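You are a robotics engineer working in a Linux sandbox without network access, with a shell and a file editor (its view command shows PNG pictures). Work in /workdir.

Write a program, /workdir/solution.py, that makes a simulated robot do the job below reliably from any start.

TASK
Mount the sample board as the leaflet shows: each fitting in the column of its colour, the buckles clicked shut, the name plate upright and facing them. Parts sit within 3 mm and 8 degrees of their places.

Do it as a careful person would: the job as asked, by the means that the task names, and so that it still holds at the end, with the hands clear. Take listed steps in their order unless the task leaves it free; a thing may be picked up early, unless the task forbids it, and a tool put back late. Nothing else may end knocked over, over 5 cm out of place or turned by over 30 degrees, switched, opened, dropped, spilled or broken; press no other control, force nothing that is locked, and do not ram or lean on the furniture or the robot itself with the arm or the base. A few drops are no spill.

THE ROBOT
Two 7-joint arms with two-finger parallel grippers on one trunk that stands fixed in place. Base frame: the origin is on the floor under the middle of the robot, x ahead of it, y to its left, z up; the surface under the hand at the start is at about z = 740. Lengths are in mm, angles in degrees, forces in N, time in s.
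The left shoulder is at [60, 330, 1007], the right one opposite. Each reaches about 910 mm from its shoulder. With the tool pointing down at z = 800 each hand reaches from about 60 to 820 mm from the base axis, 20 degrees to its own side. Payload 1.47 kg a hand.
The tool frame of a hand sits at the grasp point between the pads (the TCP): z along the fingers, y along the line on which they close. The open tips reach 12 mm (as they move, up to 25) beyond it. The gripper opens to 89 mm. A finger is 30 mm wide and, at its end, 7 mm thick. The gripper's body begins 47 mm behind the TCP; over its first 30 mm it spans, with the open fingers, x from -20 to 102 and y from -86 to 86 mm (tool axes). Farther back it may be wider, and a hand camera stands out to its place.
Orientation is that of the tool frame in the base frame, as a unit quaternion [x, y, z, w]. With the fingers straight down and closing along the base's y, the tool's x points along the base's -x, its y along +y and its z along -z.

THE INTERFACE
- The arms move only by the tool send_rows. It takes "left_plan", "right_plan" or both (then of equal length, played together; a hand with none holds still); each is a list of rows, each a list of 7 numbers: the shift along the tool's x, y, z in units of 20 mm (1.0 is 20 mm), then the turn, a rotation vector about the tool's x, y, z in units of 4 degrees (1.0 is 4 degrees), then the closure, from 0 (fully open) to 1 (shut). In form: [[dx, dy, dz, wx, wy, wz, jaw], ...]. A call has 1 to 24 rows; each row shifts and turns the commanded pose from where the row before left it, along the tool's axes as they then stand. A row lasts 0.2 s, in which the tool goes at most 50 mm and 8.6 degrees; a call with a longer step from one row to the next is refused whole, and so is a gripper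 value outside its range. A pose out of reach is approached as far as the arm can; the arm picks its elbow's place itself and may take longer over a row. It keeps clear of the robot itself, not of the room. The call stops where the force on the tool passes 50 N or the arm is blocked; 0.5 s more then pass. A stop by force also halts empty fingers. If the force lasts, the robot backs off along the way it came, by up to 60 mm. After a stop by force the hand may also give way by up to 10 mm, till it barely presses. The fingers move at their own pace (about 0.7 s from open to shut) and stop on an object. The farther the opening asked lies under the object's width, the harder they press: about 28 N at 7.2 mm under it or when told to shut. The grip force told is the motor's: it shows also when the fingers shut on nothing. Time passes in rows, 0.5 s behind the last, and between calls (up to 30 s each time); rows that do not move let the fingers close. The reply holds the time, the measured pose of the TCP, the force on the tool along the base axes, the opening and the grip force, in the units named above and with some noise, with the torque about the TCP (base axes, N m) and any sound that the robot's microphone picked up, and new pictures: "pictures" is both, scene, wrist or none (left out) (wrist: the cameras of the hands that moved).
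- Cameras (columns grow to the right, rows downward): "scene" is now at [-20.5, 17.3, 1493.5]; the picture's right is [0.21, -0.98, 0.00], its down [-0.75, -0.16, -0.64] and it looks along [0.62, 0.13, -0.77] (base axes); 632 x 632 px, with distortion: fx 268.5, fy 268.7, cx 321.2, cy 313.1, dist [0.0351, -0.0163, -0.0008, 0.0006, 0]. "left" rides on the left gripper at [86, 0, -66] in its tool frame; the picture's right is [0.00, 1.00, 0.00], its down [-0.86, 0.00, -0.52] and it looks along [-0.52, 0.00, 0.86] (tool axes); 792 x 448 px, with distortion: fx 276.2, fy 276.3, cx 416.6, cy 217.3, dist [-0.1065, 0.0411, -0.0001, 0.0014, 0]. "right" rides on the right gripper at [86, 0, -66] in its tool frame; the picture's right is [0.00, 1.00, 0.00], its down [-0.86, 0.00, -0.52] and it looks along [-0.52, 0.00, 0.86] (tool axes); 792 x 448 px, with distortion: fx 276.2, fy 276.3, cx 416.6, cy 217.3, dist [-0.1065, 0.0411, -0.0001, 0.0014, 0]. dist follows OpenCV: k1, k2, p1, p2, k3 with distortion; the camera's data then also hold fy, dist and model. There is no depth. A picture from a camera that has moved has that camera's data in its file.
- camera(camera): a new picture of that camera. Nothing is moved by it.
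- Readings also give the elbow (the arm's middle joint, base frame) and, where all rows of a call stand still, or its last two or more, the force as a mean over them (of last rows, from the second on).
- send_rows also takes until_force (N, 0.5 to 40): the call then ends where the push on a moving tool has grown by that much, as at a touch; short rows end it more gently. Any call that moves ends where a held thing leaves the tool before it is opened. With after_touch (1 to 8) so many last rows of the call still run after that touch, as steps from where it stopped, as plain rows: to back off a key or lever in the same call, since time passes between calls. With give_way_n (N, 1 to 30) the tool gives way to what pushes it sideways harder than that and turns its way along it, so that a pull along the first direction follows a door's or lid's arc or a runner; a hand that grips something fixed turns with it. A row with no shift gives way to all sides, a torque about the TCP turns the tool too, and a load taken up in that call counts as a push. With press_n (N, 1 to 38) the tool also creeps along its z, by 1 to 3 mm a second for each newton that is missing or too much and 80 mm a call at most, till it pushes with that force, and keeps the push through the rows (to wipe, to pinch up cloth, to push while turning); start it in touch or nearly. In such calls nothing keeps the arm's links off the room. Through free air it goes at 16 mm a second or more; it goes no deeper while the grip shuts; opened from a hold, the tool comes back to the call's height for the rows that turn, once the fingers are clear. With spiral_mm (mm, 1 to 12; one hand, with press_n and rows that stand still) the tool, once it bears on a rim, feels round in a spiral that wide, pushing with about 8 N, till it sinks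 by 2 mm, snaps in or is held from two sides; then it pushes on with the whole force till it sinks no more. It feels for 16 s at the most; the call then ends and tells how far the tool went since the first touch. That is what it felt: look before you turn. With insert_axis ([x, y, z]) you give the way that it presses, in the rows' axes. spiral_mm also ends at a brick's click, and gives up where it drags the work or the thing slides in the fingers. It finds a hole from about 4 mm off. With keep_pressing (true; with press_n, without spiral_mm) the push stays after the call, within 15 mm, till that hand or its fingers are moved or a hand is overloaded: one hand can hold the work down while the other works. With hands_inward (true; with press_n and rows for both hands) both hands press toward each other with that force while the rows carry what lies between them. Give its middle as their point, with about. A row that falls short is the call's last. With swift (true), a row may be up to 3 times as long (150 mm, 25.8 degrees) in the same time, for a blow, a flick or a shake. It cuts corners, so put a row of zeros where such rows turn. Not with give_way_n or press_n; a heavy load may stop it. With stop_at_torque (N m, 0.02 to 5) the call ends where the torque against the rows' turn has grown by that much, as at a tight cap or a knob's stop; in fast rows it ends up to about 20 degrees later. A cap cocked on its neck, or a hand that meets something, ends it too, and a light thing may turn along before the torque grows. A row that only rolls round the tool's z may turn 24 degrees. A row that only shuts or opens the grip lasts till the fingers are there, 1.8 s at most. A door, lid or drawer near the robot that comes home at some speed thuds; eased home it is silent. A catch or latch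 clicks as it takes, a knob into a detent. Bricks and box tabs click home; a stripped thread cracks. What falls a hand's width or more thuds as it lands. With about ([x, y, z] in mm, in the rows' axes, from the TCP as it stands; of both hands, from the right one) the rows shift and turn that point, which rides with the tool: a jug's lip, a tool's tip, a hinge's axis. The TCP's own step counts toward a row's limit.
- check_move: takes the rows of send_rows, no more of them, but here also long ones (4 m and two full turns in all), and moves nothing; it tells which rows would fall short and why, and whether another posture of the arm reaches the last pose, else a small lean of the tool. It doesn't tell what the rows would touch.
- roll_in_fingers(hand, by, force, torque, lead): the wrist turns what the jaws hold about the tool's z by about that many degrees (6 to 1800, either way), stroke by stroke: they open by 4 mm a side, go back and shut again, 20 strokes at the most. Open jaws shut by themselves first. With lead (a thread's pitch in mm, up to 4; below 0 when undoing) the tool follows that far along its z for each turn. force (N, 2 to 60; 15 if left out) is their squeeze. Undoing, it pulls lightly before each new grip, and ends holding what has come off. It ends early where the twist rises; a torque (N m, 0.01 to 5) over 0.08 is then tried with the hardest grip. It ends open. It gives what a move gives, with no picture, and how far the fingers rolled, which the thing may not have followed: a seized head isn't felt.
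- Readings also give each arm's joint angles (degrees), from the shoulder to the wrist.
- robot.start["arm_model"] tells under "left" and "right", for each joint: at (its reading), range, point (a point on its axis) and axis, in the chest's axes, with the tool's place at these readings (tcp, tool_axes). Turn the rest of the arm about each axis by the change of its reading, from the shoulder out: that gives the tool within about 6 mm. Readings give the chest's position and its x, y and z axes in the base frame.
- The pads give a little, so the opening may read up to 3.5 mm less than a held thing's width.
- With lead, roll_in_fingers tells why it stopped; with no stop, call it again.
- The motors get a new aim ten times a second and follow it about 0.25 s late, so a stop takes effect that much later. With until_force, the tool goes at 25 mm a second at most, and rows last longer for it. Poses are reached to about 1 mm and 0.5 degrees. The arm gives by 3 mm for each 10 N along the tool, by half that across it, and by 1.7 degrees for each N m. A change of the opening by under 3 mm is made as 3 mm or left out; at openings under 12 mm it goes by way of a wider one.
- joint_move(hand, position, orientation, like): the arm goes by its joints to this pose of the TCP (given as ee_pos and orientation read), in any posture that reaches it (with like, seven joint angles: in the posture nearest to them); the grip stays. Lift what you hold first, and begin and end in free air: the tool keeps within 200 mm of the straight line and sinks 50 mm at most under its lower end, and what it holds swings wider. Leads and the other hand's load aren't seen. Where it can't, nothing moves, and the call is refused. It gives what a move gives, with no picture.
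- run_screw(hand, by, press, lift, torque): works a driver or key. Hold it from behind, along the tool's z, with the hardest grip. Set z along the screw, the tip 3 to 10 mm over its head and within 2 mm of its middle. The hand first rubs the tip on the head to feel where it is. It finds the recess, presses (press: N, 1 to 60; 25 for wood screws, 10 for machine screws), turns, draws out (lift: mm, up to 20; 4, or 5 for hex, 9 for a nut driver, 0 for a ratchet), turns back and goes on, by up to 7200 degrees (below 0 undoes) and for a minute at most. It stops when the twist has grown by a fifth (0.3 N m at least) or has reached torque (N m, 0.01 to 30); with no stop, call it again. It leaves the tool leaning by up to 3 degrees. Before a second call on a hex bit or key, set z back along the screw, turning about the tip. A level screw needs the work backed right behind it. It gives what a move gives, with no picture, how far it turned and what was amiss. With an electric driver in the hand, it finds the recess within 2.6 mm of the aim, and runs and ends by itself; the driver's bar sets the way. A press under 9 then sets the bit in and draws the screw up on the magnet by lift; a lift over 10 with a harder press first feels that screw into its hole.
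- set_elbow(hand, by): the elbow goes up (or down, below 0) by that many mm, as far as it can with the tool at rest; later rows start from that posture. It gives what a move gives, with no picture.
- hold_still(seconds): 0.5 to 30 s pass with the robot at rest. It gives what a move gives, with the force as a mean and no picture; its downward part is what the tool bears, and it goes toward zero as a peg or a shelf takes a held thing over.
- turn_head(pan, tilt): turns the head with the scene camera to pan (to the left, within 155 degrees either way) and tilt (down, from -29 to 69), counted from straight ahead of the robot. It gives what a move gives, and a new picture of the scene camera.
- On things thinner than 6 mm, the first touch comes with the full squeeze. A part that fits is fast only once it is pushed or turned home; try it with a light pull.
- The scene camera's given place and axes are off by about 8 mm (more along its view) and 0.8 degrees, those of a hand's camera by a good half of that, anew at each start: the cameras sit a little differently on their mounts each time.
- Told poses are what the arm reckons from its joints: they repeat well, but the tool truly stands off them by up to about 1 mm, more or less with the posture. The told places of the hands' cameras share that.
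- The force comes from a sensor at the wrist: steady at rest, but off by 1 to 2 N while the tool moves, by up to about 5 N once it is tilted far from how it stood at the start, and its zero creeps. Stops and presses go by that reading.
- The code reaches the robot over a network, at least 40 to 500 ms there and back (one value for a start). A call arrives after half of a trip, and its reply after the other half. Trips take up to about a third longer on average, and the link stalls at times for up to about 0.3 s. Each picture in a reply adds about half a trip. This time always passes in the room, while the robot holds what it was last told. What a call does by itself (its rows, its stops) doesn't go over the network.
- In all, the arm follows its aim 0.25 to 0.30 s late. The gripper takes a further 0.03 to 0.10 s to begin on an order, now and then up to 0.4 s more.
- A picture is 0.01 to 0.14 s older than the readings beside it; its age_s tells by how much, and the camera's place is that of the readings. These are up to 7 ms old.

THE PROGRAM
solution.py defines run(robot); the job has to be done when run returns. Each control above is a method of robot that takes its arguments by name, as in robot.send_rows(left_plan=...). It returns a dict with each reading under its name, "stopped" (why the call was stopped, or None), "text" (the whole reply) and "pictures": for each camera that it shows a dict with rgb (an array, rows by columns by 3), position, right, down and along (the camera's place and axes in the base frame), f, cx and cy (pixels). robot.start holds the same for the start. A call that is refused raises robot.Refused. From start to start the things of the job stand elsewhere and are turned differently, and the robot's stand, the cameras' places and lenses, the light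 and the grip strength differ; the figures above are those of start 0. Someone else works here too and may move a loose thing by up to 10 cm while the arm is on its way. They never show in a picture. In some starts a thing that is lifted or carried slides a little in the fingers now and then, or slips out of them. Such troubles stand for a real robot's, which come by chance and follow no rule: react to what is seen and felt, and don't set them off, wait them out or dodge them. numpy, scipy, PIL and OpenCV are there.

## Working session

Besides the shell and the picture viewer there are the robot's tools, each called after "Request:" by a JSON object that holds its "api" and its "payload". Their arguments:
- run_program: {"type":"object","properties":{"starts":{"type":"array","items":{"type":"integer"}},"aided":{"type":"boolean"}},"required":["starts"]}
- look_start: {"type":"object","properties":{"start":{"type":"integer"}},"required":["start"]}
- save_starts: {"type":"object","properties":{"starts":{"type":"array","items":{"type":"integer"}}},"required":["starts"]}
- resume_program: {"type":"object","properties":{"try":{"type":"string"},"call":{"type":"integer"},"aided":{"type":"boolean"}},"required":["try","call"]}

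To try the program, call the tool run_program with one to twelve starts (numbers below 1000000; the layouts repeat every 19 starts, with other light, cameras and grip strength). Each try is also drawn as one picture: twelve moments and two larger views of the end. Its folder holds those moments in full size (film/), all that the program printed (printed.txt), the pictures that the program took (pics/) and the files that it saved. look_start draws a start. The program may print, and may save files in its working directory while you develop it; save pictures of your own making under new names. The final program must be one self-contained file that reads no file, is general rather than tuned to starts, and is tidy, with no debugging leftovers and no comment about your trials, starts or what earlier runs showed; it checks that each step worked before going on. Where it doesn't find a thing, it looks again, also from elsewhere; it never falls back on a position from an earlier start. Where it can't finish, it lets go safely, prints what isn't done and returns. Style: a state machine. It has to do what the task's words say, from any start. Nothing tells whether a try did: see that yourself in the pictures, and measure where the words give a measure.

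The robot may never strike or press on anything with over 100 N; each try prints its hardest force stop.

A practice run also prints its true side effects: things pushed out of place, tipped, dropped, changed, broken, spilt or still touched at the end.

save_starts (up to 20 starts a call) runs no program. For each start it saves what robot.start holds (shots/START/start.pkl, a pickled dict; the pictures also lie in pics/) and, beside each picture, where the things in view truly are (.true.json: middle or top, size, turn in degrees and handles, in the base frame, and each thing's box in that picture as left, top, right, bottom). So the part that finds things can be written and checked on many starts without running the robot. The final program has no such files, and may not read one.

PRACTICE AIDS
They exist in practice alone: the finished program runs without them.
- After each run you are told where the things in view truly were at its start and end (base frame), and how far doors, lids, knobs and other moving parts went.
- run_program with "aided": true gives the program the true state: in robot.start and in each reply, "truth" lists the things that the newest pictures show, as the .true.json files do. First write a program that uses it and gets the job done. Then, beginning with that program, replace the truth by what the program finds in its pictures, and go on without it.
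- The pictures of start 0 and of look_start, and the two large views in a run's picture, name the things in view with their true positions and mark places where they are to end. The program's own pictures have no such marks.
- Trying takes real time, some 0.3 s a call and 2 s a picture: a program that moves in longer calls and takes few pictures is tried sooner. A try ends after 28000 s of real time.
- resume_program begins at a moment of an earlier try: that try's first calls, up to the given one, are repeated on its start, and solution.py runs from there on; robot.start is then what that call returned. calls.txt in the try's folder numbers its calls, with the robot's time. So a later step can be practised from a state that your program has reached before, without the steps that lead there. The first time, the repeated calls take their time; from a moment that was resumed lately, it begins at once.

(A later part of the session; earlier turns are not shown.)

View /workdir/runs/046_start711/film.png

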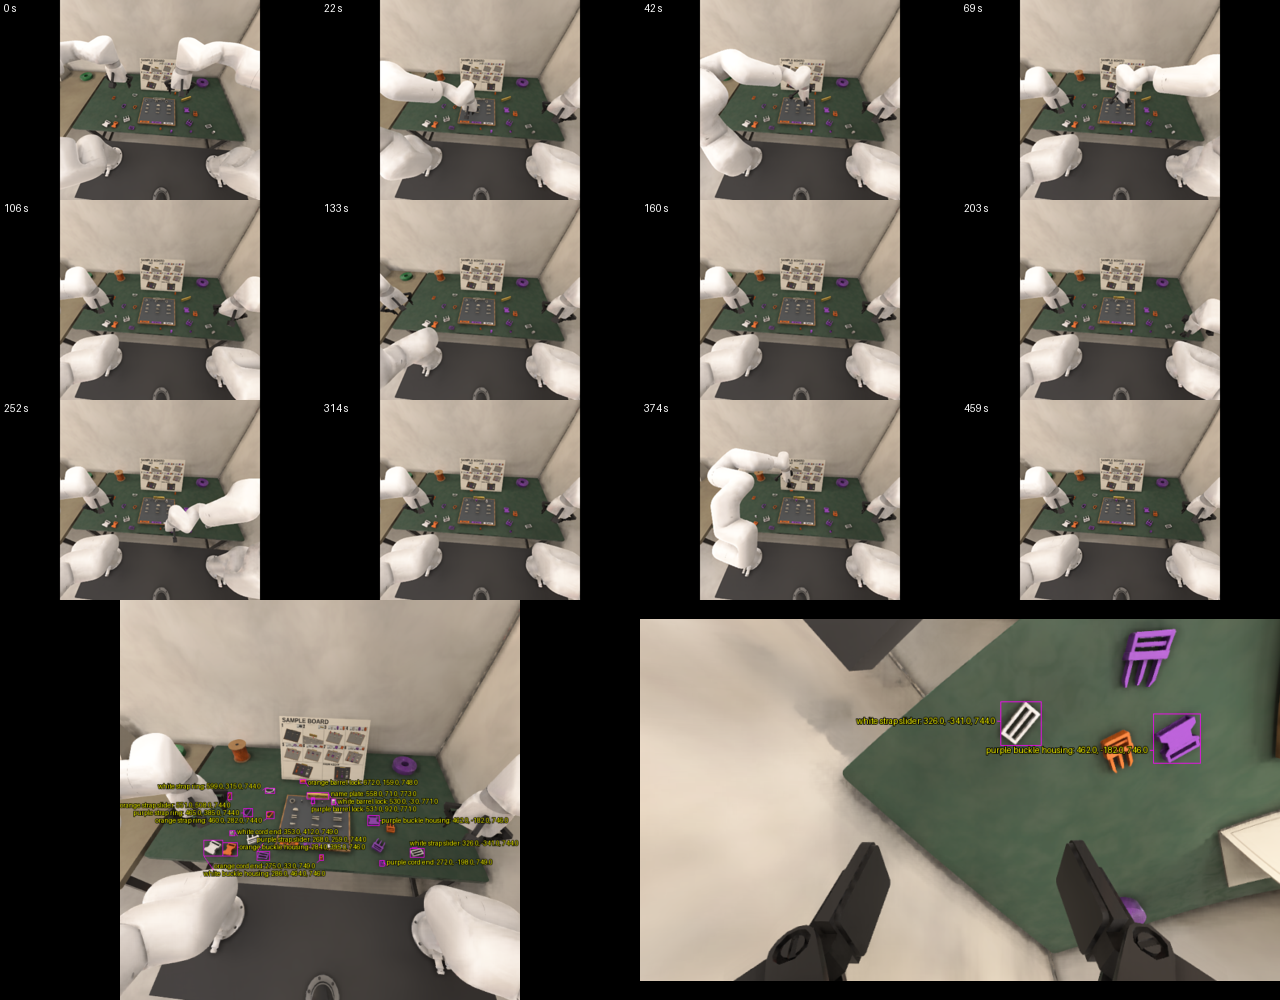

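```bash
cd /workdir && cat src/f_plan.py
```

```text
# ---------------------------------------------------------------- planning

UP = np.array([0.0, 0.0, 1.0])
SLIDE_IN = 31.0
STOUT_X = {'buckle prong': -13.0, 'strap ring': -3.0}  # where a part is widest


class Move:
    """One pick and one putting down of a part."""

    def __init__(self, hand, grip, opening, goal, mounts, cost):
        self.hand, self.grip, self.opening = hand, grip, opening
        self.goal, self.mounts, self.cost = goal, mounts, cost


def closing_lines(part, pose):
    """The level directions along which the fingers can close on a part in this pose."""
    axes, size = pose[:3, :3].T, part.shape.high - part.shape.low
    if part.kind not in ROUND:
        lines = [axis for axis, length in zip(axes, size) if abs(axis[2]) < 0.6 and length < 70]
    elif abs(axes[2, 2]) > 0.95:
        lines = [frame(yaw=yaw)[:3, 0] for yaw in range(0, 180, 30)]
    else:
        lines = [np.cross(axes[2], UP)] + [axes[2]] * bool(abs(axes[2, 2]) < 0.3)
    return [(line * (1, 1, 0) / norm(line[:2]), abs(line[2])) for line in lines]


def turns_from_upright(part, pose):
    """How many quarter turns about a closing line it takes to stand a part up."""
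    if part.kind == 'name plate':
        return 1 - pose[2, 2] + abs(pose[2, 0])
    return 1 - (pose[2, 2] if part.kind in ROUND else abs(pose[2, 2]))


def righting_grips(part, pose, level):
    """The grips on a part in any posture, each with the stance in which it can be set down."""
    size, axis = part.shape.high - part.shape.low, pose[:3, 2]
    outline = apply(pose, part.shape.points)
    stout = apply(pose, part.shape.middle + (STOUT_X.get(part.kind, 0), 0, 0))
    for line, slope in closing_lines(part, pose):
        width = np.ptp(outline @ line)
        upright = np.degrees(np.arctan2(np.cross(axis, UP) @ line, axis[2]))
        for angle in {0, 90, -90, round(np.clip(upright, -90, 90))}:
            turn = from_twist(np.r_[0, 0, 0, line * angle])
            higher = 0.12 * (np.abs(turn[2, :3] @ pose[:3, :3]) @ size) * turn[2, :3] * (abs(angle) > 45)
            centre = stout + higher
            centre += line * (np.sort(outline @ line)[[0, -1]].mean() - centre @ line)
            ways = [(pitch, 0) for pitch in (0, 15, -15, 35, -35, 55, -55)]
            ways += [] if angle else [(0, 10), (0, -10)]
            for side, (pitch, aside), depth in itertools.product((90, -90), ways, (7, 3.5, 1)):
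                tips = max(centre[2] - slope * width / 2 - depth, level + 1.2)
                grip = Grip(np.degrees(np.arctan2(line[1], line[0])) + side, pitch,
                            centre + aside * np.cross(line, UP), width, tips, 0.0, True, 5.0)
                turned, tool = turn @ pose, turn @ grip.pose
                bottom = apply(turned, part.shape.points)[:, 2].min()
                floor = min(bottom, apply(tool, grip.tips)[:, 2].min() - 0.5)
                if min(apply(grip.pose, BODY_CORNERS)[:, 2].min() - level,
                       apply(tool, BODY_CORNERS)[:, 2].min() - floor) > 8:
                    leans = abs(pitch) + norm(split_turn(tool)[1])
                    grip.cost = (25 * turns_from_upright(part, turned) + 0.4 * (bottom - floor) + 10 * slope
                                 + leans / 20 + (7 - depth + abs(aside)) / 2)
                    grip.pose = inv(pose) @ grip.pose
                    x, y, _ = apply(turned, part.shape.middle)
                    yield grip, frame(yaw=-split_turn(tool)[0]) @ shifted(turned, (-x, -y, -floor))


def onward_grips(part, stance):
    """The best of the grips that turn a part from a stance nearer to upright."""
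    left = turns_from_upright(part, stance)
    grips = [grip for grip, after in righting_grips(part, stance, 0)
             if turns_from_upright(part, after) < left - 0.4]
    return list({grip.key: grip for grip in sorted(grips, key=lambda grip: -grip.cost)}.values())[::-1][:6]


class Planner:
    def __init__(self, world, hands):
        self.world, self.hands = world, hands

    def room(self, tool, opening, points):
        """The clearance at a tool pose and what its tightness costs."""
        heights = (0,) if tool[2, 2] < -0.999 else (0, 4, 8, 13, 20)
        to_tall = clearance(tool, opening, self.world.tall)
        gap = min(to_tall - 3, *(clearance(raised(tool, height), opening, points) for height in heights))
        cost = 0.8 * max(0, 7 - gap) + 0.3 * max(0, 20 - to_tall)
        return gap, cost + 3 * max(0, 8 - clearance(tool, opening, self.world.clutter))

    def pick(self, hand, part, pose, grip, points):
        """The opening to come down with and the cost, or None if this grip can't be had."""
        tool = pose @ grip.pose
        if not (hand.reaches(tool) and hand.reaches(raised(tool, 25))):
            return None
        options = []
        for play in (6.0, 4.0, 2.5):
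            opening = grip.width + 2 * play + 2 * (part.kind == 'buckle prong')
            gap, cost = self.room(tool, opening, points)
            if gap >= 1.0:
                options.append((cost + 0.5 * (6 - play), opening))
            if gap >= 7:
                break
        return min(options, default=None)

    def put(self, hand, part, goal, grip, points, mounts):
        """The cost of putting a part down at goal, or None if it can't be done."""
        tool = goal @ grip.pose
        tools = [tool]
        if mounts and part.kind == 'buckle prong':
            tools.append(goal @ frame(-SLIDE_IN) @ grip.pose)
        if not all(hand.reaches(t) and hand.reaches(raised(t, 25)) for t in tools):
            return None
        gap, cost = self.room(tool, grip.width + 7, points)
        away = 1 + tool[:3, 0] @ self.world.board[:3, 0]
        return cost + away * mounts if gap >= 1.0 else None

    def mounting(self, part, pose, points, shunned, limit=np.inf):
        """The cheapest move from pose straight to the part's place."""
        best = None
        goals = [self.world.target(part) @ frame(yaw=turn) for turn in part.turns]
        puts = {}
        for grip in sorted(part.grips, key=lambda g: g.cost):
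            for hand in self.hands:
                base = grip.cost + shunned.get((hand, grip.key), 0)
                if base >= limit or (grip.pitch and part.kind == 'buckle prong'):
                    continue
                tool = pose @ grip.pose
                if not hand.reaches(tool):
                    continue
                ways = []
                for goal in goals:
                    key = (hand, grip.width, tuple(np.round((goal @ grip.pose)[:3].ravel(), 2) + 0.0))
                    if key not in puts:
                        puts[key] = self.put(hand, part, goal, grip, points, True)
                    if puts[key] is not None:
                        swing = abs(hand.winding(goal @ grip.pose) - hand.winding(tool))
                        ways.append((base + puts[key] + swing / 200, goal))
                cost, goal = min(ways, key=lambda way: way[0], default=(np.inf, None))
                cost += 0.5 * hand.parked + abs(hand.winding(tool) - hand.winding(hand.aim)) / 400
                picked = self.pick(hand, part, pose, grip, points) if cost < limit else None
                if picked and cost + picked[0] < limit:
                    limit = cost + picked[0]
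                    best = Move(hand, grip, picked[1], goal, True, limit)
        return best

    def free_spots(self, footprint, points):
        """Poses at which a thing can be left for a while, with room for the fingers round it."""
        world = self.world
        local = apply(inv(world.board), CELLS)
        field = (np.abs(local[..., 0] + 50) < 60) & (np.abs(local[..., 1]) < FIELD_HALF[1] - 4)
        mat = world.mat & ~grown(~world.table_top(), 3) & ~world.on_board(CELLS, 12)
        taken = np.zeros(field.shape, bool)
        standing = np.vstack([points[points[:, 2] > world.level(points) + 3], world.tall, world.clutter])
        cells = np.rint((standing[:, :2] - CELLS[0, 0, :2]) / CELL).astype(int)
        cells = cells[np.all((cells >= 0) & (cells < taken.shape), 1)]
        taken[cells[:, 0], cells[:, 1]] = True
        free = (field & ~grown(taken, 1)) | (mat & ~grown(taken, 3))
        spots = []
        for yaw in (0, 90, 180, 270):
            turn = frame(yaw=heading(world.board) + yaw)
            reach = np.ceil(np.abs(apply(turn, footprint)[:, :2]).max(0) / CELL).astype(int)
            fits = cv2.erode(free.astype(np.uint8), np.ones(2 * reach + 1, np.uint8)) > 0
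            for cell in CELLS[::3, ::3][fits[::3, ::3]]:
                spots.append(shifted(turn, (cell[0], cell[1], world.level(cell))))
        return spots

    def landing(self, hand, part, grip, stance, origin, margin):
        """The free pose nearest to the tool's pose origin in which a hand can leave a part, and from
        which it can be turned further. stance: how the part is to lie there."""
        points = self.world.obstacles(part)
        footprint = apply(stance, part.shape.points)
        fall = footprint[:, 2].min()
        onward = onward_grips(part, raised(stance, -fall))

        def way(goal):
            tool = goal @ grip.pose
            return norm(tool[:2, 3] - origin[:2, 3]) + abs(hand.winding(tool) - hand.winding(origin)) / 3

        def leads_on(goal):
            picks = (self.pick(other, part, raised(goal, -fall), next_grip, points)
                     for next_grip in onward for other in self.hands)
            return not onward or any(pick and pick[0] < 1 for pick in picks)

        spots = self.free_spots(footprint + margin * np.sign(footprint), points)
        goals = sorted((spot @ stance for spot in spots), key=way)
        for goal in goals[:100:2] + goals[100:2000:19]:
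            cost = self.put(hand, part, goal, grip, points, False)
            if cost is not None and cost < 1 and leads_on(goal):
                return goal
        return None

    def righting(self, part, shunned):
        """The cheapest move that takes a part to a free spot and turns it nearer to upright."""
        points, ways = self.world.obstacles(part), []
        grips = righting_grips(part, part.pose, self.world.level(part.middle))
        for grip, stance in sorted(grips, key=lambda way: way[0].cost):
            for hand in self.hands:
                base = grip.cost + shunned.get((hand, grip.key), 0) + 2 * hand.parked
                picked = len(ways) < 24 and self.pick(hand, part, part.pose, grip, points)
                if picked:
                    ways.append((base + picked[0], hand, grip, picked[1], stance))
        for cost, hand, grip, opening, stance in sorted(ways, key=lambda way: way[0]):
            goal = self.landing(hand, part, grip, stance, part.pose @ grip.pose, 12)
            if goal is not None:
                return Move(hand, grip, opening, goal, False, cost)
        return None

    def relay(self, part, points, shunned, limit):
        """The cheapest move to a spot from which the part can be mounted."""
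        picks = []
        for grip in sorted(part.grips, key=lambda g: g.cost):
            for hand in self.hands:
                base = grip.cost + shunned.get((hand, grip.key), 0) + 8
                if base < min([limit] + [entry[0] + 4 for entry in picks]):
                    picked = self.pick(hand, part, part.pose, grip, points)
                    if picked:
                        picks.append((base + picked[0], hand, grip, picked[1]))
        picks.sort(key=lambda entry: entry[0])
        if not picks or picks[0][0] >= limit:
            return None
        target = self.world.target(part)
        upright = frame(*target[:2, 3], TABLE_Z + 45) @ DOWN
        mounter = max(self.hands, key=lambda hand: hand.spare_reach(upright))

        def detour(spot):
            over = frame(*spot[:2, 3], TABLE_Z + 45) @ DOWN
            short = sum(max(0, 40 - hand.spare_reach(over)) for hand in (picks[0][1], mounter))
            return (norm(spot[:2, 3] - part.pose[:2, 3]) + norm(spot[:2, 3] - target[:2, 3]) + 10 * short
                    + abs(wrap(heading(spot) - heading(target))) / 3)

        best = None
        for spot in sorted(self.free_spots(part.shape.points, points), key=detour)[:120:3]:
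            for cost, hand, grip, opening in picks[:12]:
                put = self.put(hand, part, spot, grip, points, False) if cost < limit else None
                if put is not None and cost + put < limit:
                    onward = self.mounting(part, spot, points, {}, limit - cost - put)
                    if onward:
                        limit = cost + put + onward.cost
                        best = Move(hand, grip, opening, spot, False, limit)
                    break
            if best and best.cost < picks[0][0] + 4:
                break
        return best

    def plan(self, part, shunned):
        if self.world.askew(part) or sum(shunned.values()) > 20:
            return self.righting(part, shunned)
        points = self.world.obstacles(part)
        direct = self.mounting(part, part.pose, points, shunned)
        return (self.relay(part, points, shunned, direct.cost if direct else np.inf) or direct
                or self.righting(part, shunned))

    def route(self, hand, goal):
        """Poses to swing through from the hand's pose to goal, round whatever is tall."""
        start, tall = hand.aim, self.world.tall_things
        opening = JAW_SPAN * (1 - hand.jaw) if hand.load is None else hand.opening
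        wanted = min(20, *(clearance(pose, opening, tall, hand.load) - 1 for pose in (start, goal)))
        options = []
        for back in (0, 60, 130, 220):
            limit = max(start[0, 3] - back, goal[0, 3] - back, 330)
            way = [hand.downward((limit, *pose[1:3, 3]), np.clip(hand.winding(pose), 10, 340))
                   for pose in (start, goal) if pose[0, 3] > limit]
            way = [hand.within_reach(pose) for pose in way] + [goal]
            way = [pose for a, b in zip([start] + way, way) for pose in hand.legs(a, b)]
            gap = min(clearance(pose, opening, tall, hand.load)
                      for a, b in zip([start] + way, way) for pose in hand.arc(a, b))
            options.append((gap, way))
            if gap >= wanted:
                break
        return max(options, key=lambda option: option[0])[1]

    def viewpoint(self, hand, point, height, windings):
        """A tool pose at about this height with the point well in the camera's view."""
        tall = self.world.tall_things
        inward = apply(self.world.board, (-200, 0, 0))[:2] - point[:2]
        for back in range(0, 300, 30):
            for winding in windings:
                spot = np.array([*(point[:2] + back * inward / (norm(inward) + 1)), height])
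                outward = (spot - hand.shoulder) * (1, 1, 0)
                spot += outward / norm(outward) * max(0, 240 - norm(outward))
                spot = hand.within_reach(frame(*spot) @ DOWN)[:3, 3]
                pose = hand.downward(spot, winding)
                if hand.reaches(pose) and clearance(pose, JAW_SPAN, tall) >= 29:
                    return pose
        return None

    def outlooks(self, points):
        """Every hand, tool pose and camera's place from which some points show at close range."""
        tall, (x, y, _), z = self.world.tall_things, points.mean(0), self.world.carry_height() + 15
        for hand, yaw in itertools.product(self.hands, range(0, 360, 20)):
            for back in (30, 65):
                pose = hand.within_reach(frame(x, y, z, yaw) @ frame(-back) @ DOWN)
                if hand.reaches(pose) and clearance(pose, JAW_SPAN, tall) >= 15 \
                        and hand.would_see(pose, points):
                    yield hand, pose, apply(pose, CAMERA_AT)
                    break

    def side_views(self, part, sides):
        """For a part's front (-1) or back (1), the hand and the pose from which it is seen best."""
        best = {}
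        for hand, pose, eye in self.outlooks(part.outline):
            sight = apply(inv(part.pose), eye)
            side = np.sign(sight[0])
            worth = abs(sight[0]) / norm(sight[:2]) / norm(sight) * (1 - 0.1 * hand.parked)
            if side in sides and worth > best.get(side, (0,))[0]:
                best[side] = (worth, hand, pose)
        return [option[1:] for option in sorted(best.values(), key=lambda option: -option[0])]

    def views_around(self, point):
        """Up to three (hand, tool pose) that show a point from different sides."""
        options, chosen = list(self.outlooks(around(point))), []

        def worth(option):
            hand, _, eye = option
            apart = min([norm(eye - other) for _, _, other in chosen], default=0)
            return apart - 1.5 * norm(eye - point) - 80 * hand.parked

        while options and len(chosen) < 3:
            chosen.append(max(options, key=worth))
            options = [option for option in options if norm(option[2] - chosen[-1][2]) > 40]
        ways = [option[:2] for option in chosen]
        return sorted(ways, key=lambda way: (way[0].side, way[0].winding(way[1])))
```

```bash
cd /workdir && cat src/g_job.py
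```

```text
# ---------------------------------------------------------------- the job

PECKS = [(0, 0), (1.1, 0), (-1.1, 0), (0, 1.1), (0, -1.1), (1.1, 1.1), (-1.1, 1.1), (-1.1, -1.1), (1.1, -1.1),
         (2.3, 0), (-2.3, 0), (0, 2.3), (0, -2.3)]
BUCKLE_LENGTH, BUCKLE_MIDDLE = 71.0, 8.5  # closed, and in the plug's frame
MOST_ATTEMPTS, MOST_VAIN_SEARCHES, MOST_INSPECTIONS, MOST_FAULTS = 24, 3, 3, 5


class Job:
    """The state machine. Each state is a method that returns the next one."""

    def __init__(self, robot):
        self.robot = robot
        readings = dict(robot.start)
        self.hands = [Hand(robot, name, readings) for name in ('left', 'right')]
        self.world = World()
        self.planner = Planner(self.world, self.hands)
        self.first_views = [hand.view_of(hand.first_picture) for hand in self.hands]
        self.table_views = []
        self.part = self.move = self.held = self.sighted = None
        self.attempts = self.vain_searches = self.inspections = 0
        self.shunned = {}

    def run(self):
        state, faults = self.clear_arms, 0
        while state and faults <= MOST_FAULTS:
            try:
                state = state()
            except (self.robot.Refused, ArithmeticError, ValueError, cv2.error) as error:
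                print(f'The step {state.__name__} failed: {error}')
                faults += 1
                state = self.regroup if self.part and faults < MOST_FAULTS else self.finish
        missing = [part.name for part in self.world.parts if not part.mounted]
        print('Not mounted: ' + ', '.join(missing) if missing else 'The board is mounted.')

    # -- shared steps

    def travel(self, hand, goal):
        """Takes a hand to goal with the other one out of the way; true if it got there."""
        for other in self.hands:
            if other is not hand:
                self.park(other)
        return self.cross(hand, goal)

    def cross(self, hand, goal):
        """Takes a hand up, across and down to goal; true if it got there."""
        height = self.world.carry_height()
        if hand.load is not None:
            hanging = max(-(hand.load @ pose[2, :3]).min() for pose in (hand.aim, goal))
            height = self.world.carry_height(hanging)
        if not self.rise(hand, height):
            return False
        over = hand.within_reach(raised(goal, max(0, height - goal[2, 3])))
        if not all(hand.swing(pose) for pose in self.planner.route(hand, over)):
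            return False
        return norm(difference(goal, over)) < 0.5 or hand.go(goal)

    def rise(self, hand, height):
        way = height - hand.aim[2, 3]
        return way < 1 or hand.go(raised(hand.aim, min(way, 25)), hand.within_reach(raised(hand.aim, way)))

    def park(self, hand):
        if not hand.parked:
            hand.parked = self.cross(hand, hand.resting_pose())

    def nearest_hand(self, point):
        return min(self.hands, key=lambda hand: norm((hand.shoulder - point)[:2]) + 60 * hand.parked)

    def look_at(self, hand, point, height, windings):
        """A view of a point from above, or None if the hand can't get one."""
        pose = self.planner.viewpoint(hand, point, height, windings)
        return None if pose is None else self.look_from(hand, pose)

    def look_from(self, hand, pose):
        """A view from a pose with the fingers wide open, or None if the hand can't get there."""
        if not self.travel(hand, pose):
            return None
        if hand.jaw > 0:
            hand.set_opening(JAW_SPAN)
        return hand.look()

    def holding(self):
        return self.move.grip.fits(self.move.hand.opening)

    def let_go(self, pose):
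        """Opens the fingers a little and lifts them off the part, which stays at pose."""
        hand = self.move.hand
        hand.set_opening(self.move.grip.width + 7 + 2 * (self.part.kind == 'buckle prong'))
        self.world.held = hand.load = None
        self.part.locate(pose, 1.0)
        self.part.facing = min(self.part.facing, BARELY_KNOWN)
        hand.go(raised(hand.aim, 25))

    # -- setting up

    def clear_arms(self):
        """Takes both arms aside, with the elbows set upright first so that they don't swing wide."""
        for hand in sorted(self.hands, key=lambda hand: -hand.side * hand.aim[1, 3]):
            hand.swing(hand.tool)
            hand.parked = hand.swing(hand.resting_pose())
        return self.find_board

    def find_board(self):
        top = TABLE_Z + BOARD_THICKNESS
        scene = self.robot.start['pictures']['scene']
        views = self.first_views + [View(scene, told_pose(scene))]
        for pan in (0, 25, -25, None):
            found = [spot_board(view, top, (520, 0), 330, range(-45, 46, 5)) for view in views]
            board, score = max(found, key=lambda entry: entry[1])
            if score > 0.55:
                self.world.board = board
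                return self.calibrate
            if pan is not None:
                scene = self.robot.turn_head(pan=pan, tilt=55)['pictures']['scene']
                views = [View(scene, told_pose(scene))]
        print('The board was not found.')
        return self.finish

    def touch_board(self, hand):
        """Feels the height of the board's plain field with the finger tips."""
        spot = apply(self.world.board, (-72, 48 * hand.side, 0))
        self.travel(hand, hand.downward((*spot[:2], CARRY_Z), 30))
        hand.set_opening(22)
        if hand.feel((0, 0, -110), 4, 5):
            hand.go(raised(hand.aim, 5))
            if hand.feel((0, 0, -10), 3, 1):
                hand.correct((0, 0, spot[2] + tip_depth(hand.opening) - hand.tool[2, 3]))

    def calibrate(self):
        """Finds each camera's true mount from views of the board all round."""
        world, views = self.world, self.table_views
        for hand, first in zip(self.hands, self.first_views):
            self.touch_board(hand)
            own, sightings = [], []
            for winding, x, y, height in ((15, -30, 40, 900), (95, -40, -40, 930), (175, -20, 0, 880),
                                          (255, -40, 50, 930), (335, 10, -40, 890)):
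                view = self.look_at(hand, apply(world.board, (x, y, 0)), height, [winding])
                if view is None:
                    continue
                board, share = first_fit(view, world.board)
                own.append(view)
                if share > 0.5:
                    sightings.append((view.tool, inv(view.pose) @ board))
            if len(sightings) < 3:
                return self.finish
            hand.camera, board = solve_camera(sightings, hand.camera, world.board)
            if hand is self.hands[0]:
                world.board = board
            shift = world.board[:3, 3] - board[:3, 3]
            hand.correct(shift)
            first.tool = raised(first.tool, hand.offset[2])
            for view in own + [first]:
                view.tool = shifted(view.tool, shift)
                view.pose = view.tool @ hand.camera
                world.map_table(view)
                views.append(view)
            world.find_leaflet(views)
            world.find_clutter()
        for view in views:
            world.observe(view)
        return self.survey

    def unseen_points(self, focus):
        """The middles of those patches of the table that no view has shown sharply, nearest first."""
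        world = self.world
        wanted = world.table_top() & ~world.sharp
        wanted &= np.min([norm(CELLS - hand.shoulder * (1, 1, 0) - (0, 0, TABLE_Z), axis=-1)
                          for hand in self.hands], 0) < 860
        if world.leaflet is not None:
            local = apply(inv(world.leaflet), CELLS)
            wanted &= (local[..., 0] < 0) | (np.abs(local[..., 1]) > LEAFLET_HALF_WIDTH + 20)
        share = cv2.blur(wanted.astype(np.float32), (21, 21))
        points = CELLS[::8, ::8][share[::8, ::8] > 0.45]
        return points[np.argsort(norm(points - focus, axis=1))]

    def sweep(self, focus, windings, side=0):
        """Gives views of the table, outward from focus, till all of it or of one side is seen."""
        for _ in range(30):
            points = self.unseen_points(focus)
            if not np.any(side * points[:, 1] >= 0):
                break
            view = self.look_at(self.nearest_hand(points[0]), points[0], 950, windings)
            self.world.sharp |= norm(CELLS - points[0], axis=-1) < 90
            if view is not None:
                self.world.map_table(view)
                yield view

    def survey(self):
        for hand in self.hands[::-1]:
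            for view in self.sweep(np.array([500, 900 * hand.side, TABLE_Z]), (15, 335, 60), hand.side):
                self.table_views.append(view)
                self.world.observe(view)
                self.world.find_clutter()
        self.world.find_leaflet(self.table_views)
        self.world.find_clutter()
        return self.choose

    # -- finding one part

    def choose(self):
        """Takes up the leaflet's next part and decides what it needs."""
        world = self.world
        part = next((part for part in world.parts if not part.mounted), None)
        if part is None:
            return self.inspect
        if part is not self.part:
            self.part, self.shunned = part, {}
            self.attempts = self.vain_searches = 0
            for other in world.parts:
                other.trust *= 0.8
        self.attempts += 1
        if self.attempts > MOST_ATTEMPTS or self.vain_searches >= MOST_VAIN_SEARCHES:
            return self.finish
        if part.pose is None:
            return self.search
        if not (part.front_known or world.askew(part)):
            return self.find_front
        if part.kind == 'buckle prong' and world.in_place(part, 2.0) and not part.clicked:
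            return self.click
        part.mounted = world.in_place(part)
        return self.choose if part.mounted else self.approach

    def find_front(self):
        """Looks at the plate or a lock from the side, for its lettering or its cross hole."""
        part = self.part
        for hand, pose in self.planner.side_views(part, (-1, 1)):
            view = None if part.pose is None or part.front_known else self.look_from(hand, pose)
            if view is not None:
                self.world.revisit(view, part)
        if part.pose is None or part.front_known or self.attempts < 3:
            return self.choose
        return self.approach

    def examine(self, point):
        """Looks at a place from several sides for the part in any posture; true if it is there."""
        part, world = self.part, self.world
        views = [self.look_from(hand, pose) for hand, pose in self.planner.views_around(point)]
        views = [view for view in views if view is not None]
        if norm(world.target(part)[:2, 3] - point[:2]) < 30 and world.sits(views, part):
            return True
        spots, tried = [spot for view in views for spot in world.strays(view, part)], []
        for spot in sorted(spots, key=lambda spot: norm(spot - point)):
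            near = [view for view in views if resolution(view, spot) > 0.85 and view.shows(around(spot))]
            if len(near) >= min(2, len(views)) and all(norm(spot - other) > 20 for other in tried):
                tried.append(spot)
                score, pose = world.pin_down(near, part, spot)
                if score > 0.8 - 0.15 * self.vain_searches:
                    world.accept(near, part, pose)
                    return True
        return False

    def search(self):
        """Looks for the part where it was last, then all over the table."""
        part, world = self.part, self.world
        if part.last_seen is not None and self.examine(part.last_seen):
            return self.choose
        focus, tried = world.board[:3, 3] if part.last_seen is None else part.last_seen, []
        world.sharp[:] = False
        for view in self.sweep(focus, (15 + 130 * self.vain_searches, 15)):
            for spot in sorted(world.strays(view, part), key=lambda spot: norm(spot - focus)):
                if all(norm(spot - other) > 30 for other in tried):
                    tried.append(spot)
                    if self.examine(spot):
                        return self.choose
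        self.vain_searches += 1
        return self.choose

    # -- moving one part

    def approach(self):
        """Comes over the part and looks at it once more."""
        part, world = self.part, self.world
        for _ in range(4):
            move = self.move = self.planner.plan(part, self.shunned)
            if move is None:
                self.attempts += 3
                part.lose()
                return self.choose
            hand = move.hand
            tool = part.pose @ move.grip.pose
            over = raised(tool, max(0, world.carry_height() - tool[2, 3]))
            if not self.travel(hand, hand.within_reach(over)):
                return self.shun()
            if world.askew(part):
                return self.grasp
            hand.set_opening(max(move.opening, 60))
            world.revisit(hand.look(), part)
            if part.pose is None:
                return self.choose
            miss = difference(part.pose @ move.grip.pose, tool)
            picked = self.planner.pick(hand, part, part.pose, move.grip, world.obstacles(part))
            if picked and norm(miss[:3]) < 8 and abs(miss[5]) < 12:
                move.opening = picked[1]
                return self.grasp
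        return self.choose

    def shun(self):
        """Makes the grip that failed dearer. A tumbled part may have rolled."""
        key = (self.move.hand, self.move.grip.key)
        self.shunned[key] = self.shunned.get(key, 0) + 6
        if self.world.askew(self.part):
            self.part.lose()
        return self.choose

    def grasp(self):
        part, move, hand = self.part, self.move, self.move.hand
        tool = part.pose @ move.grip.pose
        above = hand.within_reach(raised(tool, max(25, part.top - tool[2, 3] + 38)))
        hand.jaw = 1 - move.opening / JAW_SPAN
        if not hand.go(above):
            return self.shun()
        if hand.feel(tool[:3, 3] - hand.aim[:3, 3], 5, 3) and hand.tool[2, 3] > tool[2, 3] + 1.5:
            hand.go(above)
            return self.shun()
        hand.set_opening(0)
        if not self.holding():
            hand.set_opening(move.opening)
            hand.go(above)
            return self.shun()
        self.held = move.grip.settled(inv(hand.tool) @ part.pose)
        note('grasped', hand.opening, move.grip.width, difference(hand.tool @ self.held, part.pose), difference(hand.tool, tool), hand.force)
        hand.load = apply(self.held, part.shape.points)
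        x, y, _ = apply(inv(self.world.target(part)), part.pose[:3, 3])
        if part.kind == 'buckle prong' and -SLIDE_IN < x < 3 and abs(y) < 4 and not self.world.askew(part):
            hand.feel(self.world.board[:3, 0] * (-SLIDE_IN - x), 6, 2)
        self.world.held, part.pose, self.shunned = part, None, {}
        return self.carry

    def dropped(self):
        hand = self.move.hand
        print(f'The {self.part.name} slipped out of the fingers.')
        self.world.held = hand.load = None
        self.part.lose()
        self.part.last_seen = np.array([*hand.tool[:2, 3], self.world.level(hand.tool[:3, 3]) + 8])
        return self.choose

    def carry(self):
        """Brings the part just over its goal, and looks whether the board is still there."""
        part, move, hand, world = self.part, self.move, self.move.hand, self.world
        goal = move.goal @ frame(-SLIDE_IN * (move.mounts and part.kind == 'buckle prong'))
        tool = raised(goal, HOLDER_HEIGHT[part.kind] * move.mounts + 6) @ inv(self.held)
        over = hand.within_reach(raised(tool, 20))
        arrived = self.travel(hand, over) or (self.holding() and self.travel(hand, over))
        if arrived and self.holding():
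            hand.feel(tool[:3, 3] - hand.aim[:3, 3], 5, 4)
        if not self.holding():
            return self.dropped
        if not arrived:
            return self.put_aside if move.mounts else self.regroup
        if not move.mounts:
            return self.set_down
        view, before = hand.look(), world.board
        self.sighted = world.sight_board(view, view.cover([apply(hand.tool, hand.load)], 6))
        if self.sighted is None:
            self.sighted = world.board
        move.goal = world.board @ inv(before) @ move.goal
        if norm(difference(world.board, before)) > 5:
            return self.carry
        return self.slide_in if part.kind == 'buckle prong' else self.seat

    def set_down(self):
        """Leaves the part on a free spot."""
        part, move, hand = self.part, self.move, self.move.hand
        hand.feel((0, 0, -14), 3, 1.2)
        pose = hand.tool @ self.held
        self.let_go(raised(pose, move.goal[2, 3] - pose[2, 3]))
        if move.grip in part.grips:
            part.locate(frame(*part.pose[:3, 3], heading(part.pose)), 1.0)
        else:
            part.lose()
        return self.choose

    def put_aside(self):
        """Takes a part that won't go in to a free spot, to be gripped anew."""
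        move = self.move
        move.goal = self.planner.landing(move.hand, self.part, move.grip, np.eye(4), move.hand.aim, 0)
        move.mounts = False
        return self.regroup if move.goal is None else self.carry

    def regroup(self):
        """Leaves what is held on whatever is under it, and starts over with that part."""
        if self.world.held:
            hand = self.move.hand
            hand.aim = hand.tool
            hand.feel((0, 0, TABLE_Z - hand.tool[2, 3]), 4, 3)
            self.let_go(hand.tool @ self.held)
        if not self.part.mounted:
            self.part.lose()
        return self.choose

    # -- mounting one part

    def seat(self):
        """Lowers the part over its holder, trying a little to each side where it meets the rim."""
        part, move, hand = self.part, self.move, self.move.hand
        rim = HOLDER_HEIGHT[part.kind]
        for aside in PECKS:
            tool = self.sighted @ inv(self.world.board) @ move.goal @ inv(self.held) @ frame(*aside)
            hand.go(raised(tool, rim + 3.5))
            hand.feel((0, 0, -rim - 5.5), 3, 1.2)
            note('seated', aside, difference(hand.tool, tool), hand.force, hand.opening)
            if not self.holding():
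                return self.dropped
            if hand.tool[2, 3] - tool[2, 3] < min(rim - 2.2, 5):
                self.let_go(self.world.target(part))
                return self.verify
            hand.go(raised(tool, rim + 3.5))
        return self.put_aside

    def slide_in(self):
        """Slides the plug along the board into its housing, as far as it goes freely."""
        part, hand = self.part, self.move.hand
        forward = self.sighted[:3, 0]
        for aside in (0, 1.5, -1.5):
            home = self.sighted @ part.place @ frame(0, aside) @ inv(self.held)
            start = shifted(home, -SLIDE_IN * forward)
            hand.go(raised(start, 4))
            hand.feel((0, 0, -6), 2.5, 1.2)
            note('down', difference(hand.tool, start), hand.force)
            hand.go(raised(start, hand.tool[2, 3] - start[2, 3] + 0.7))
            hand.feel(forward * (SLIDE_IN - 2), 3, 2)
            short = (home[:3, 3] - hand.tool[:3, 3]) @ forward
            note('slid', aside, short, difference(hand.tool, home), hand.force)
            if not self.holding():
                return self.dropped
            if short < 5:
                self.let_go(self.world.target(part) @ frame(-short))
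                return self.click
            hand.feel(forward * (short - SLIDE_IN), 4, 2)
        return self.put_aside

    def click(self):
        """Squeezes the buckle end to end, which leaves the loose board where it is."""
        part, world = self.part, self.world
        tools = [world.target(part) @ frame(BUCKLE_MIDDLE, 0, 2 + tip_depth(BUCKLE_LENGTH), yaw) @ DOWN
                 for yaw in (90, 270)]
        hand, tool = min(itertools.product(self.hands, tools),
                         key=lambda way: 2000 * (not way[0].reaches(way[1])) + 400 * way[0].parked
                         + abs(way[0].winding(way[1]) - way[0].winding(way[0].aim)))
        self.move.hand = hand
        if self.travel(hand, raised(tool, 25)):
            hand.set_opening(BUCKLE_LENGTH + 12)
            if not hand.feel((0, 0, -25), 4, 3) or hand.tool[2, 3] < tool[2, 3] + 2:
                for _ in range(3):
                    hand.heard = ''
                    hand.set_opening(0)
                    part.clicked = 'snap' in hand.heard or -2.5 < hand.opening - BUCKLE_LENGTH < 0.45
                    note('squeezed', hand.opening, hand.readings[hand.name + '_grip_force'], hand.heard)
                    hand.set_opening(BUCKLE_LENGTH + 10)
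                    if part.clicked:
                        break
            hand.go(raised(hand.aim, 25))
        if not part.clicked:
            part.lose()
            return self.choose
        part.locate(world.target(part), 1.0)
        return self.verify

    def confirm(self, views, part, slack):
        """Takes a part as mounted if the views show it in its place. A lock that has only turned
        in its socket stays known; any other part that is not in its place counts as lost."""
        world = self.world
        there = [world.track(view, part) for view in views if view.shows(part.outline)]
        if there:
            part.mounted = any(there) and world.in_place(part, slack)
            note('confirm', part.name, there, np.array(world.misplacement(part)), part.facing)
            turned = part.kind == 'barrel lock' and any(there) and world.misplacement(part)[0] < 2.5
            if not (part.mounted or turned):
                part.lose()
        return bool(there)

    def verify(self):
        """Looks whether the part sits in its place; at the plate and the locks also from the front."""
        part, hand, world = self.part, self.move.hand, self.world
        hand.go(hand.within_reach(raised(hand.aim, 20)))
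        views = [hand.look()]
        if part.kind in SOCKETED:
            views += [self.look_from(*way) for way in self.planner.side_views(part, (-1,))]
        views = [world.lined_up(view) for view in views if view is not None]
        if part.clicked:
            part.mounted = True
            self.confirm(views, world.housing_of(part), 1.0)
        elif not self.confirm(views, part, 1.0):
            part.lose()
        return self.choose

    def inspect(self):
        """Looks over the whole board once more."""
        world = self.world
        self.inspections += 1
        if self.inspections > MOST_INSPECTIONS:
            return self.finish
        for side in (-1, 1):
            point = apply(world.board, (-10, 50 * side, 0))
            view = self.look_at(self.nearest_hand(point), point, 890, (175, 95, 255, 15))
            if view is not None:
                views = [world.lined_up(view)]
                for part in world.parts:
                    if part.mounted and not part.clicked and side * part.place[1, 3] >= 0:
                        self.confirm(views, part, 1.3)
        return self.finish if all(part.mounted for part in world.parts) else self.choose

    def finish(self):
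        """Lets go of what is held and takes both hands away."""
        if self.world.held:
            self.regroup()
        for hand in self.hands:
            self.park(hand)


def run(robot):
    Job(robot).run()
```

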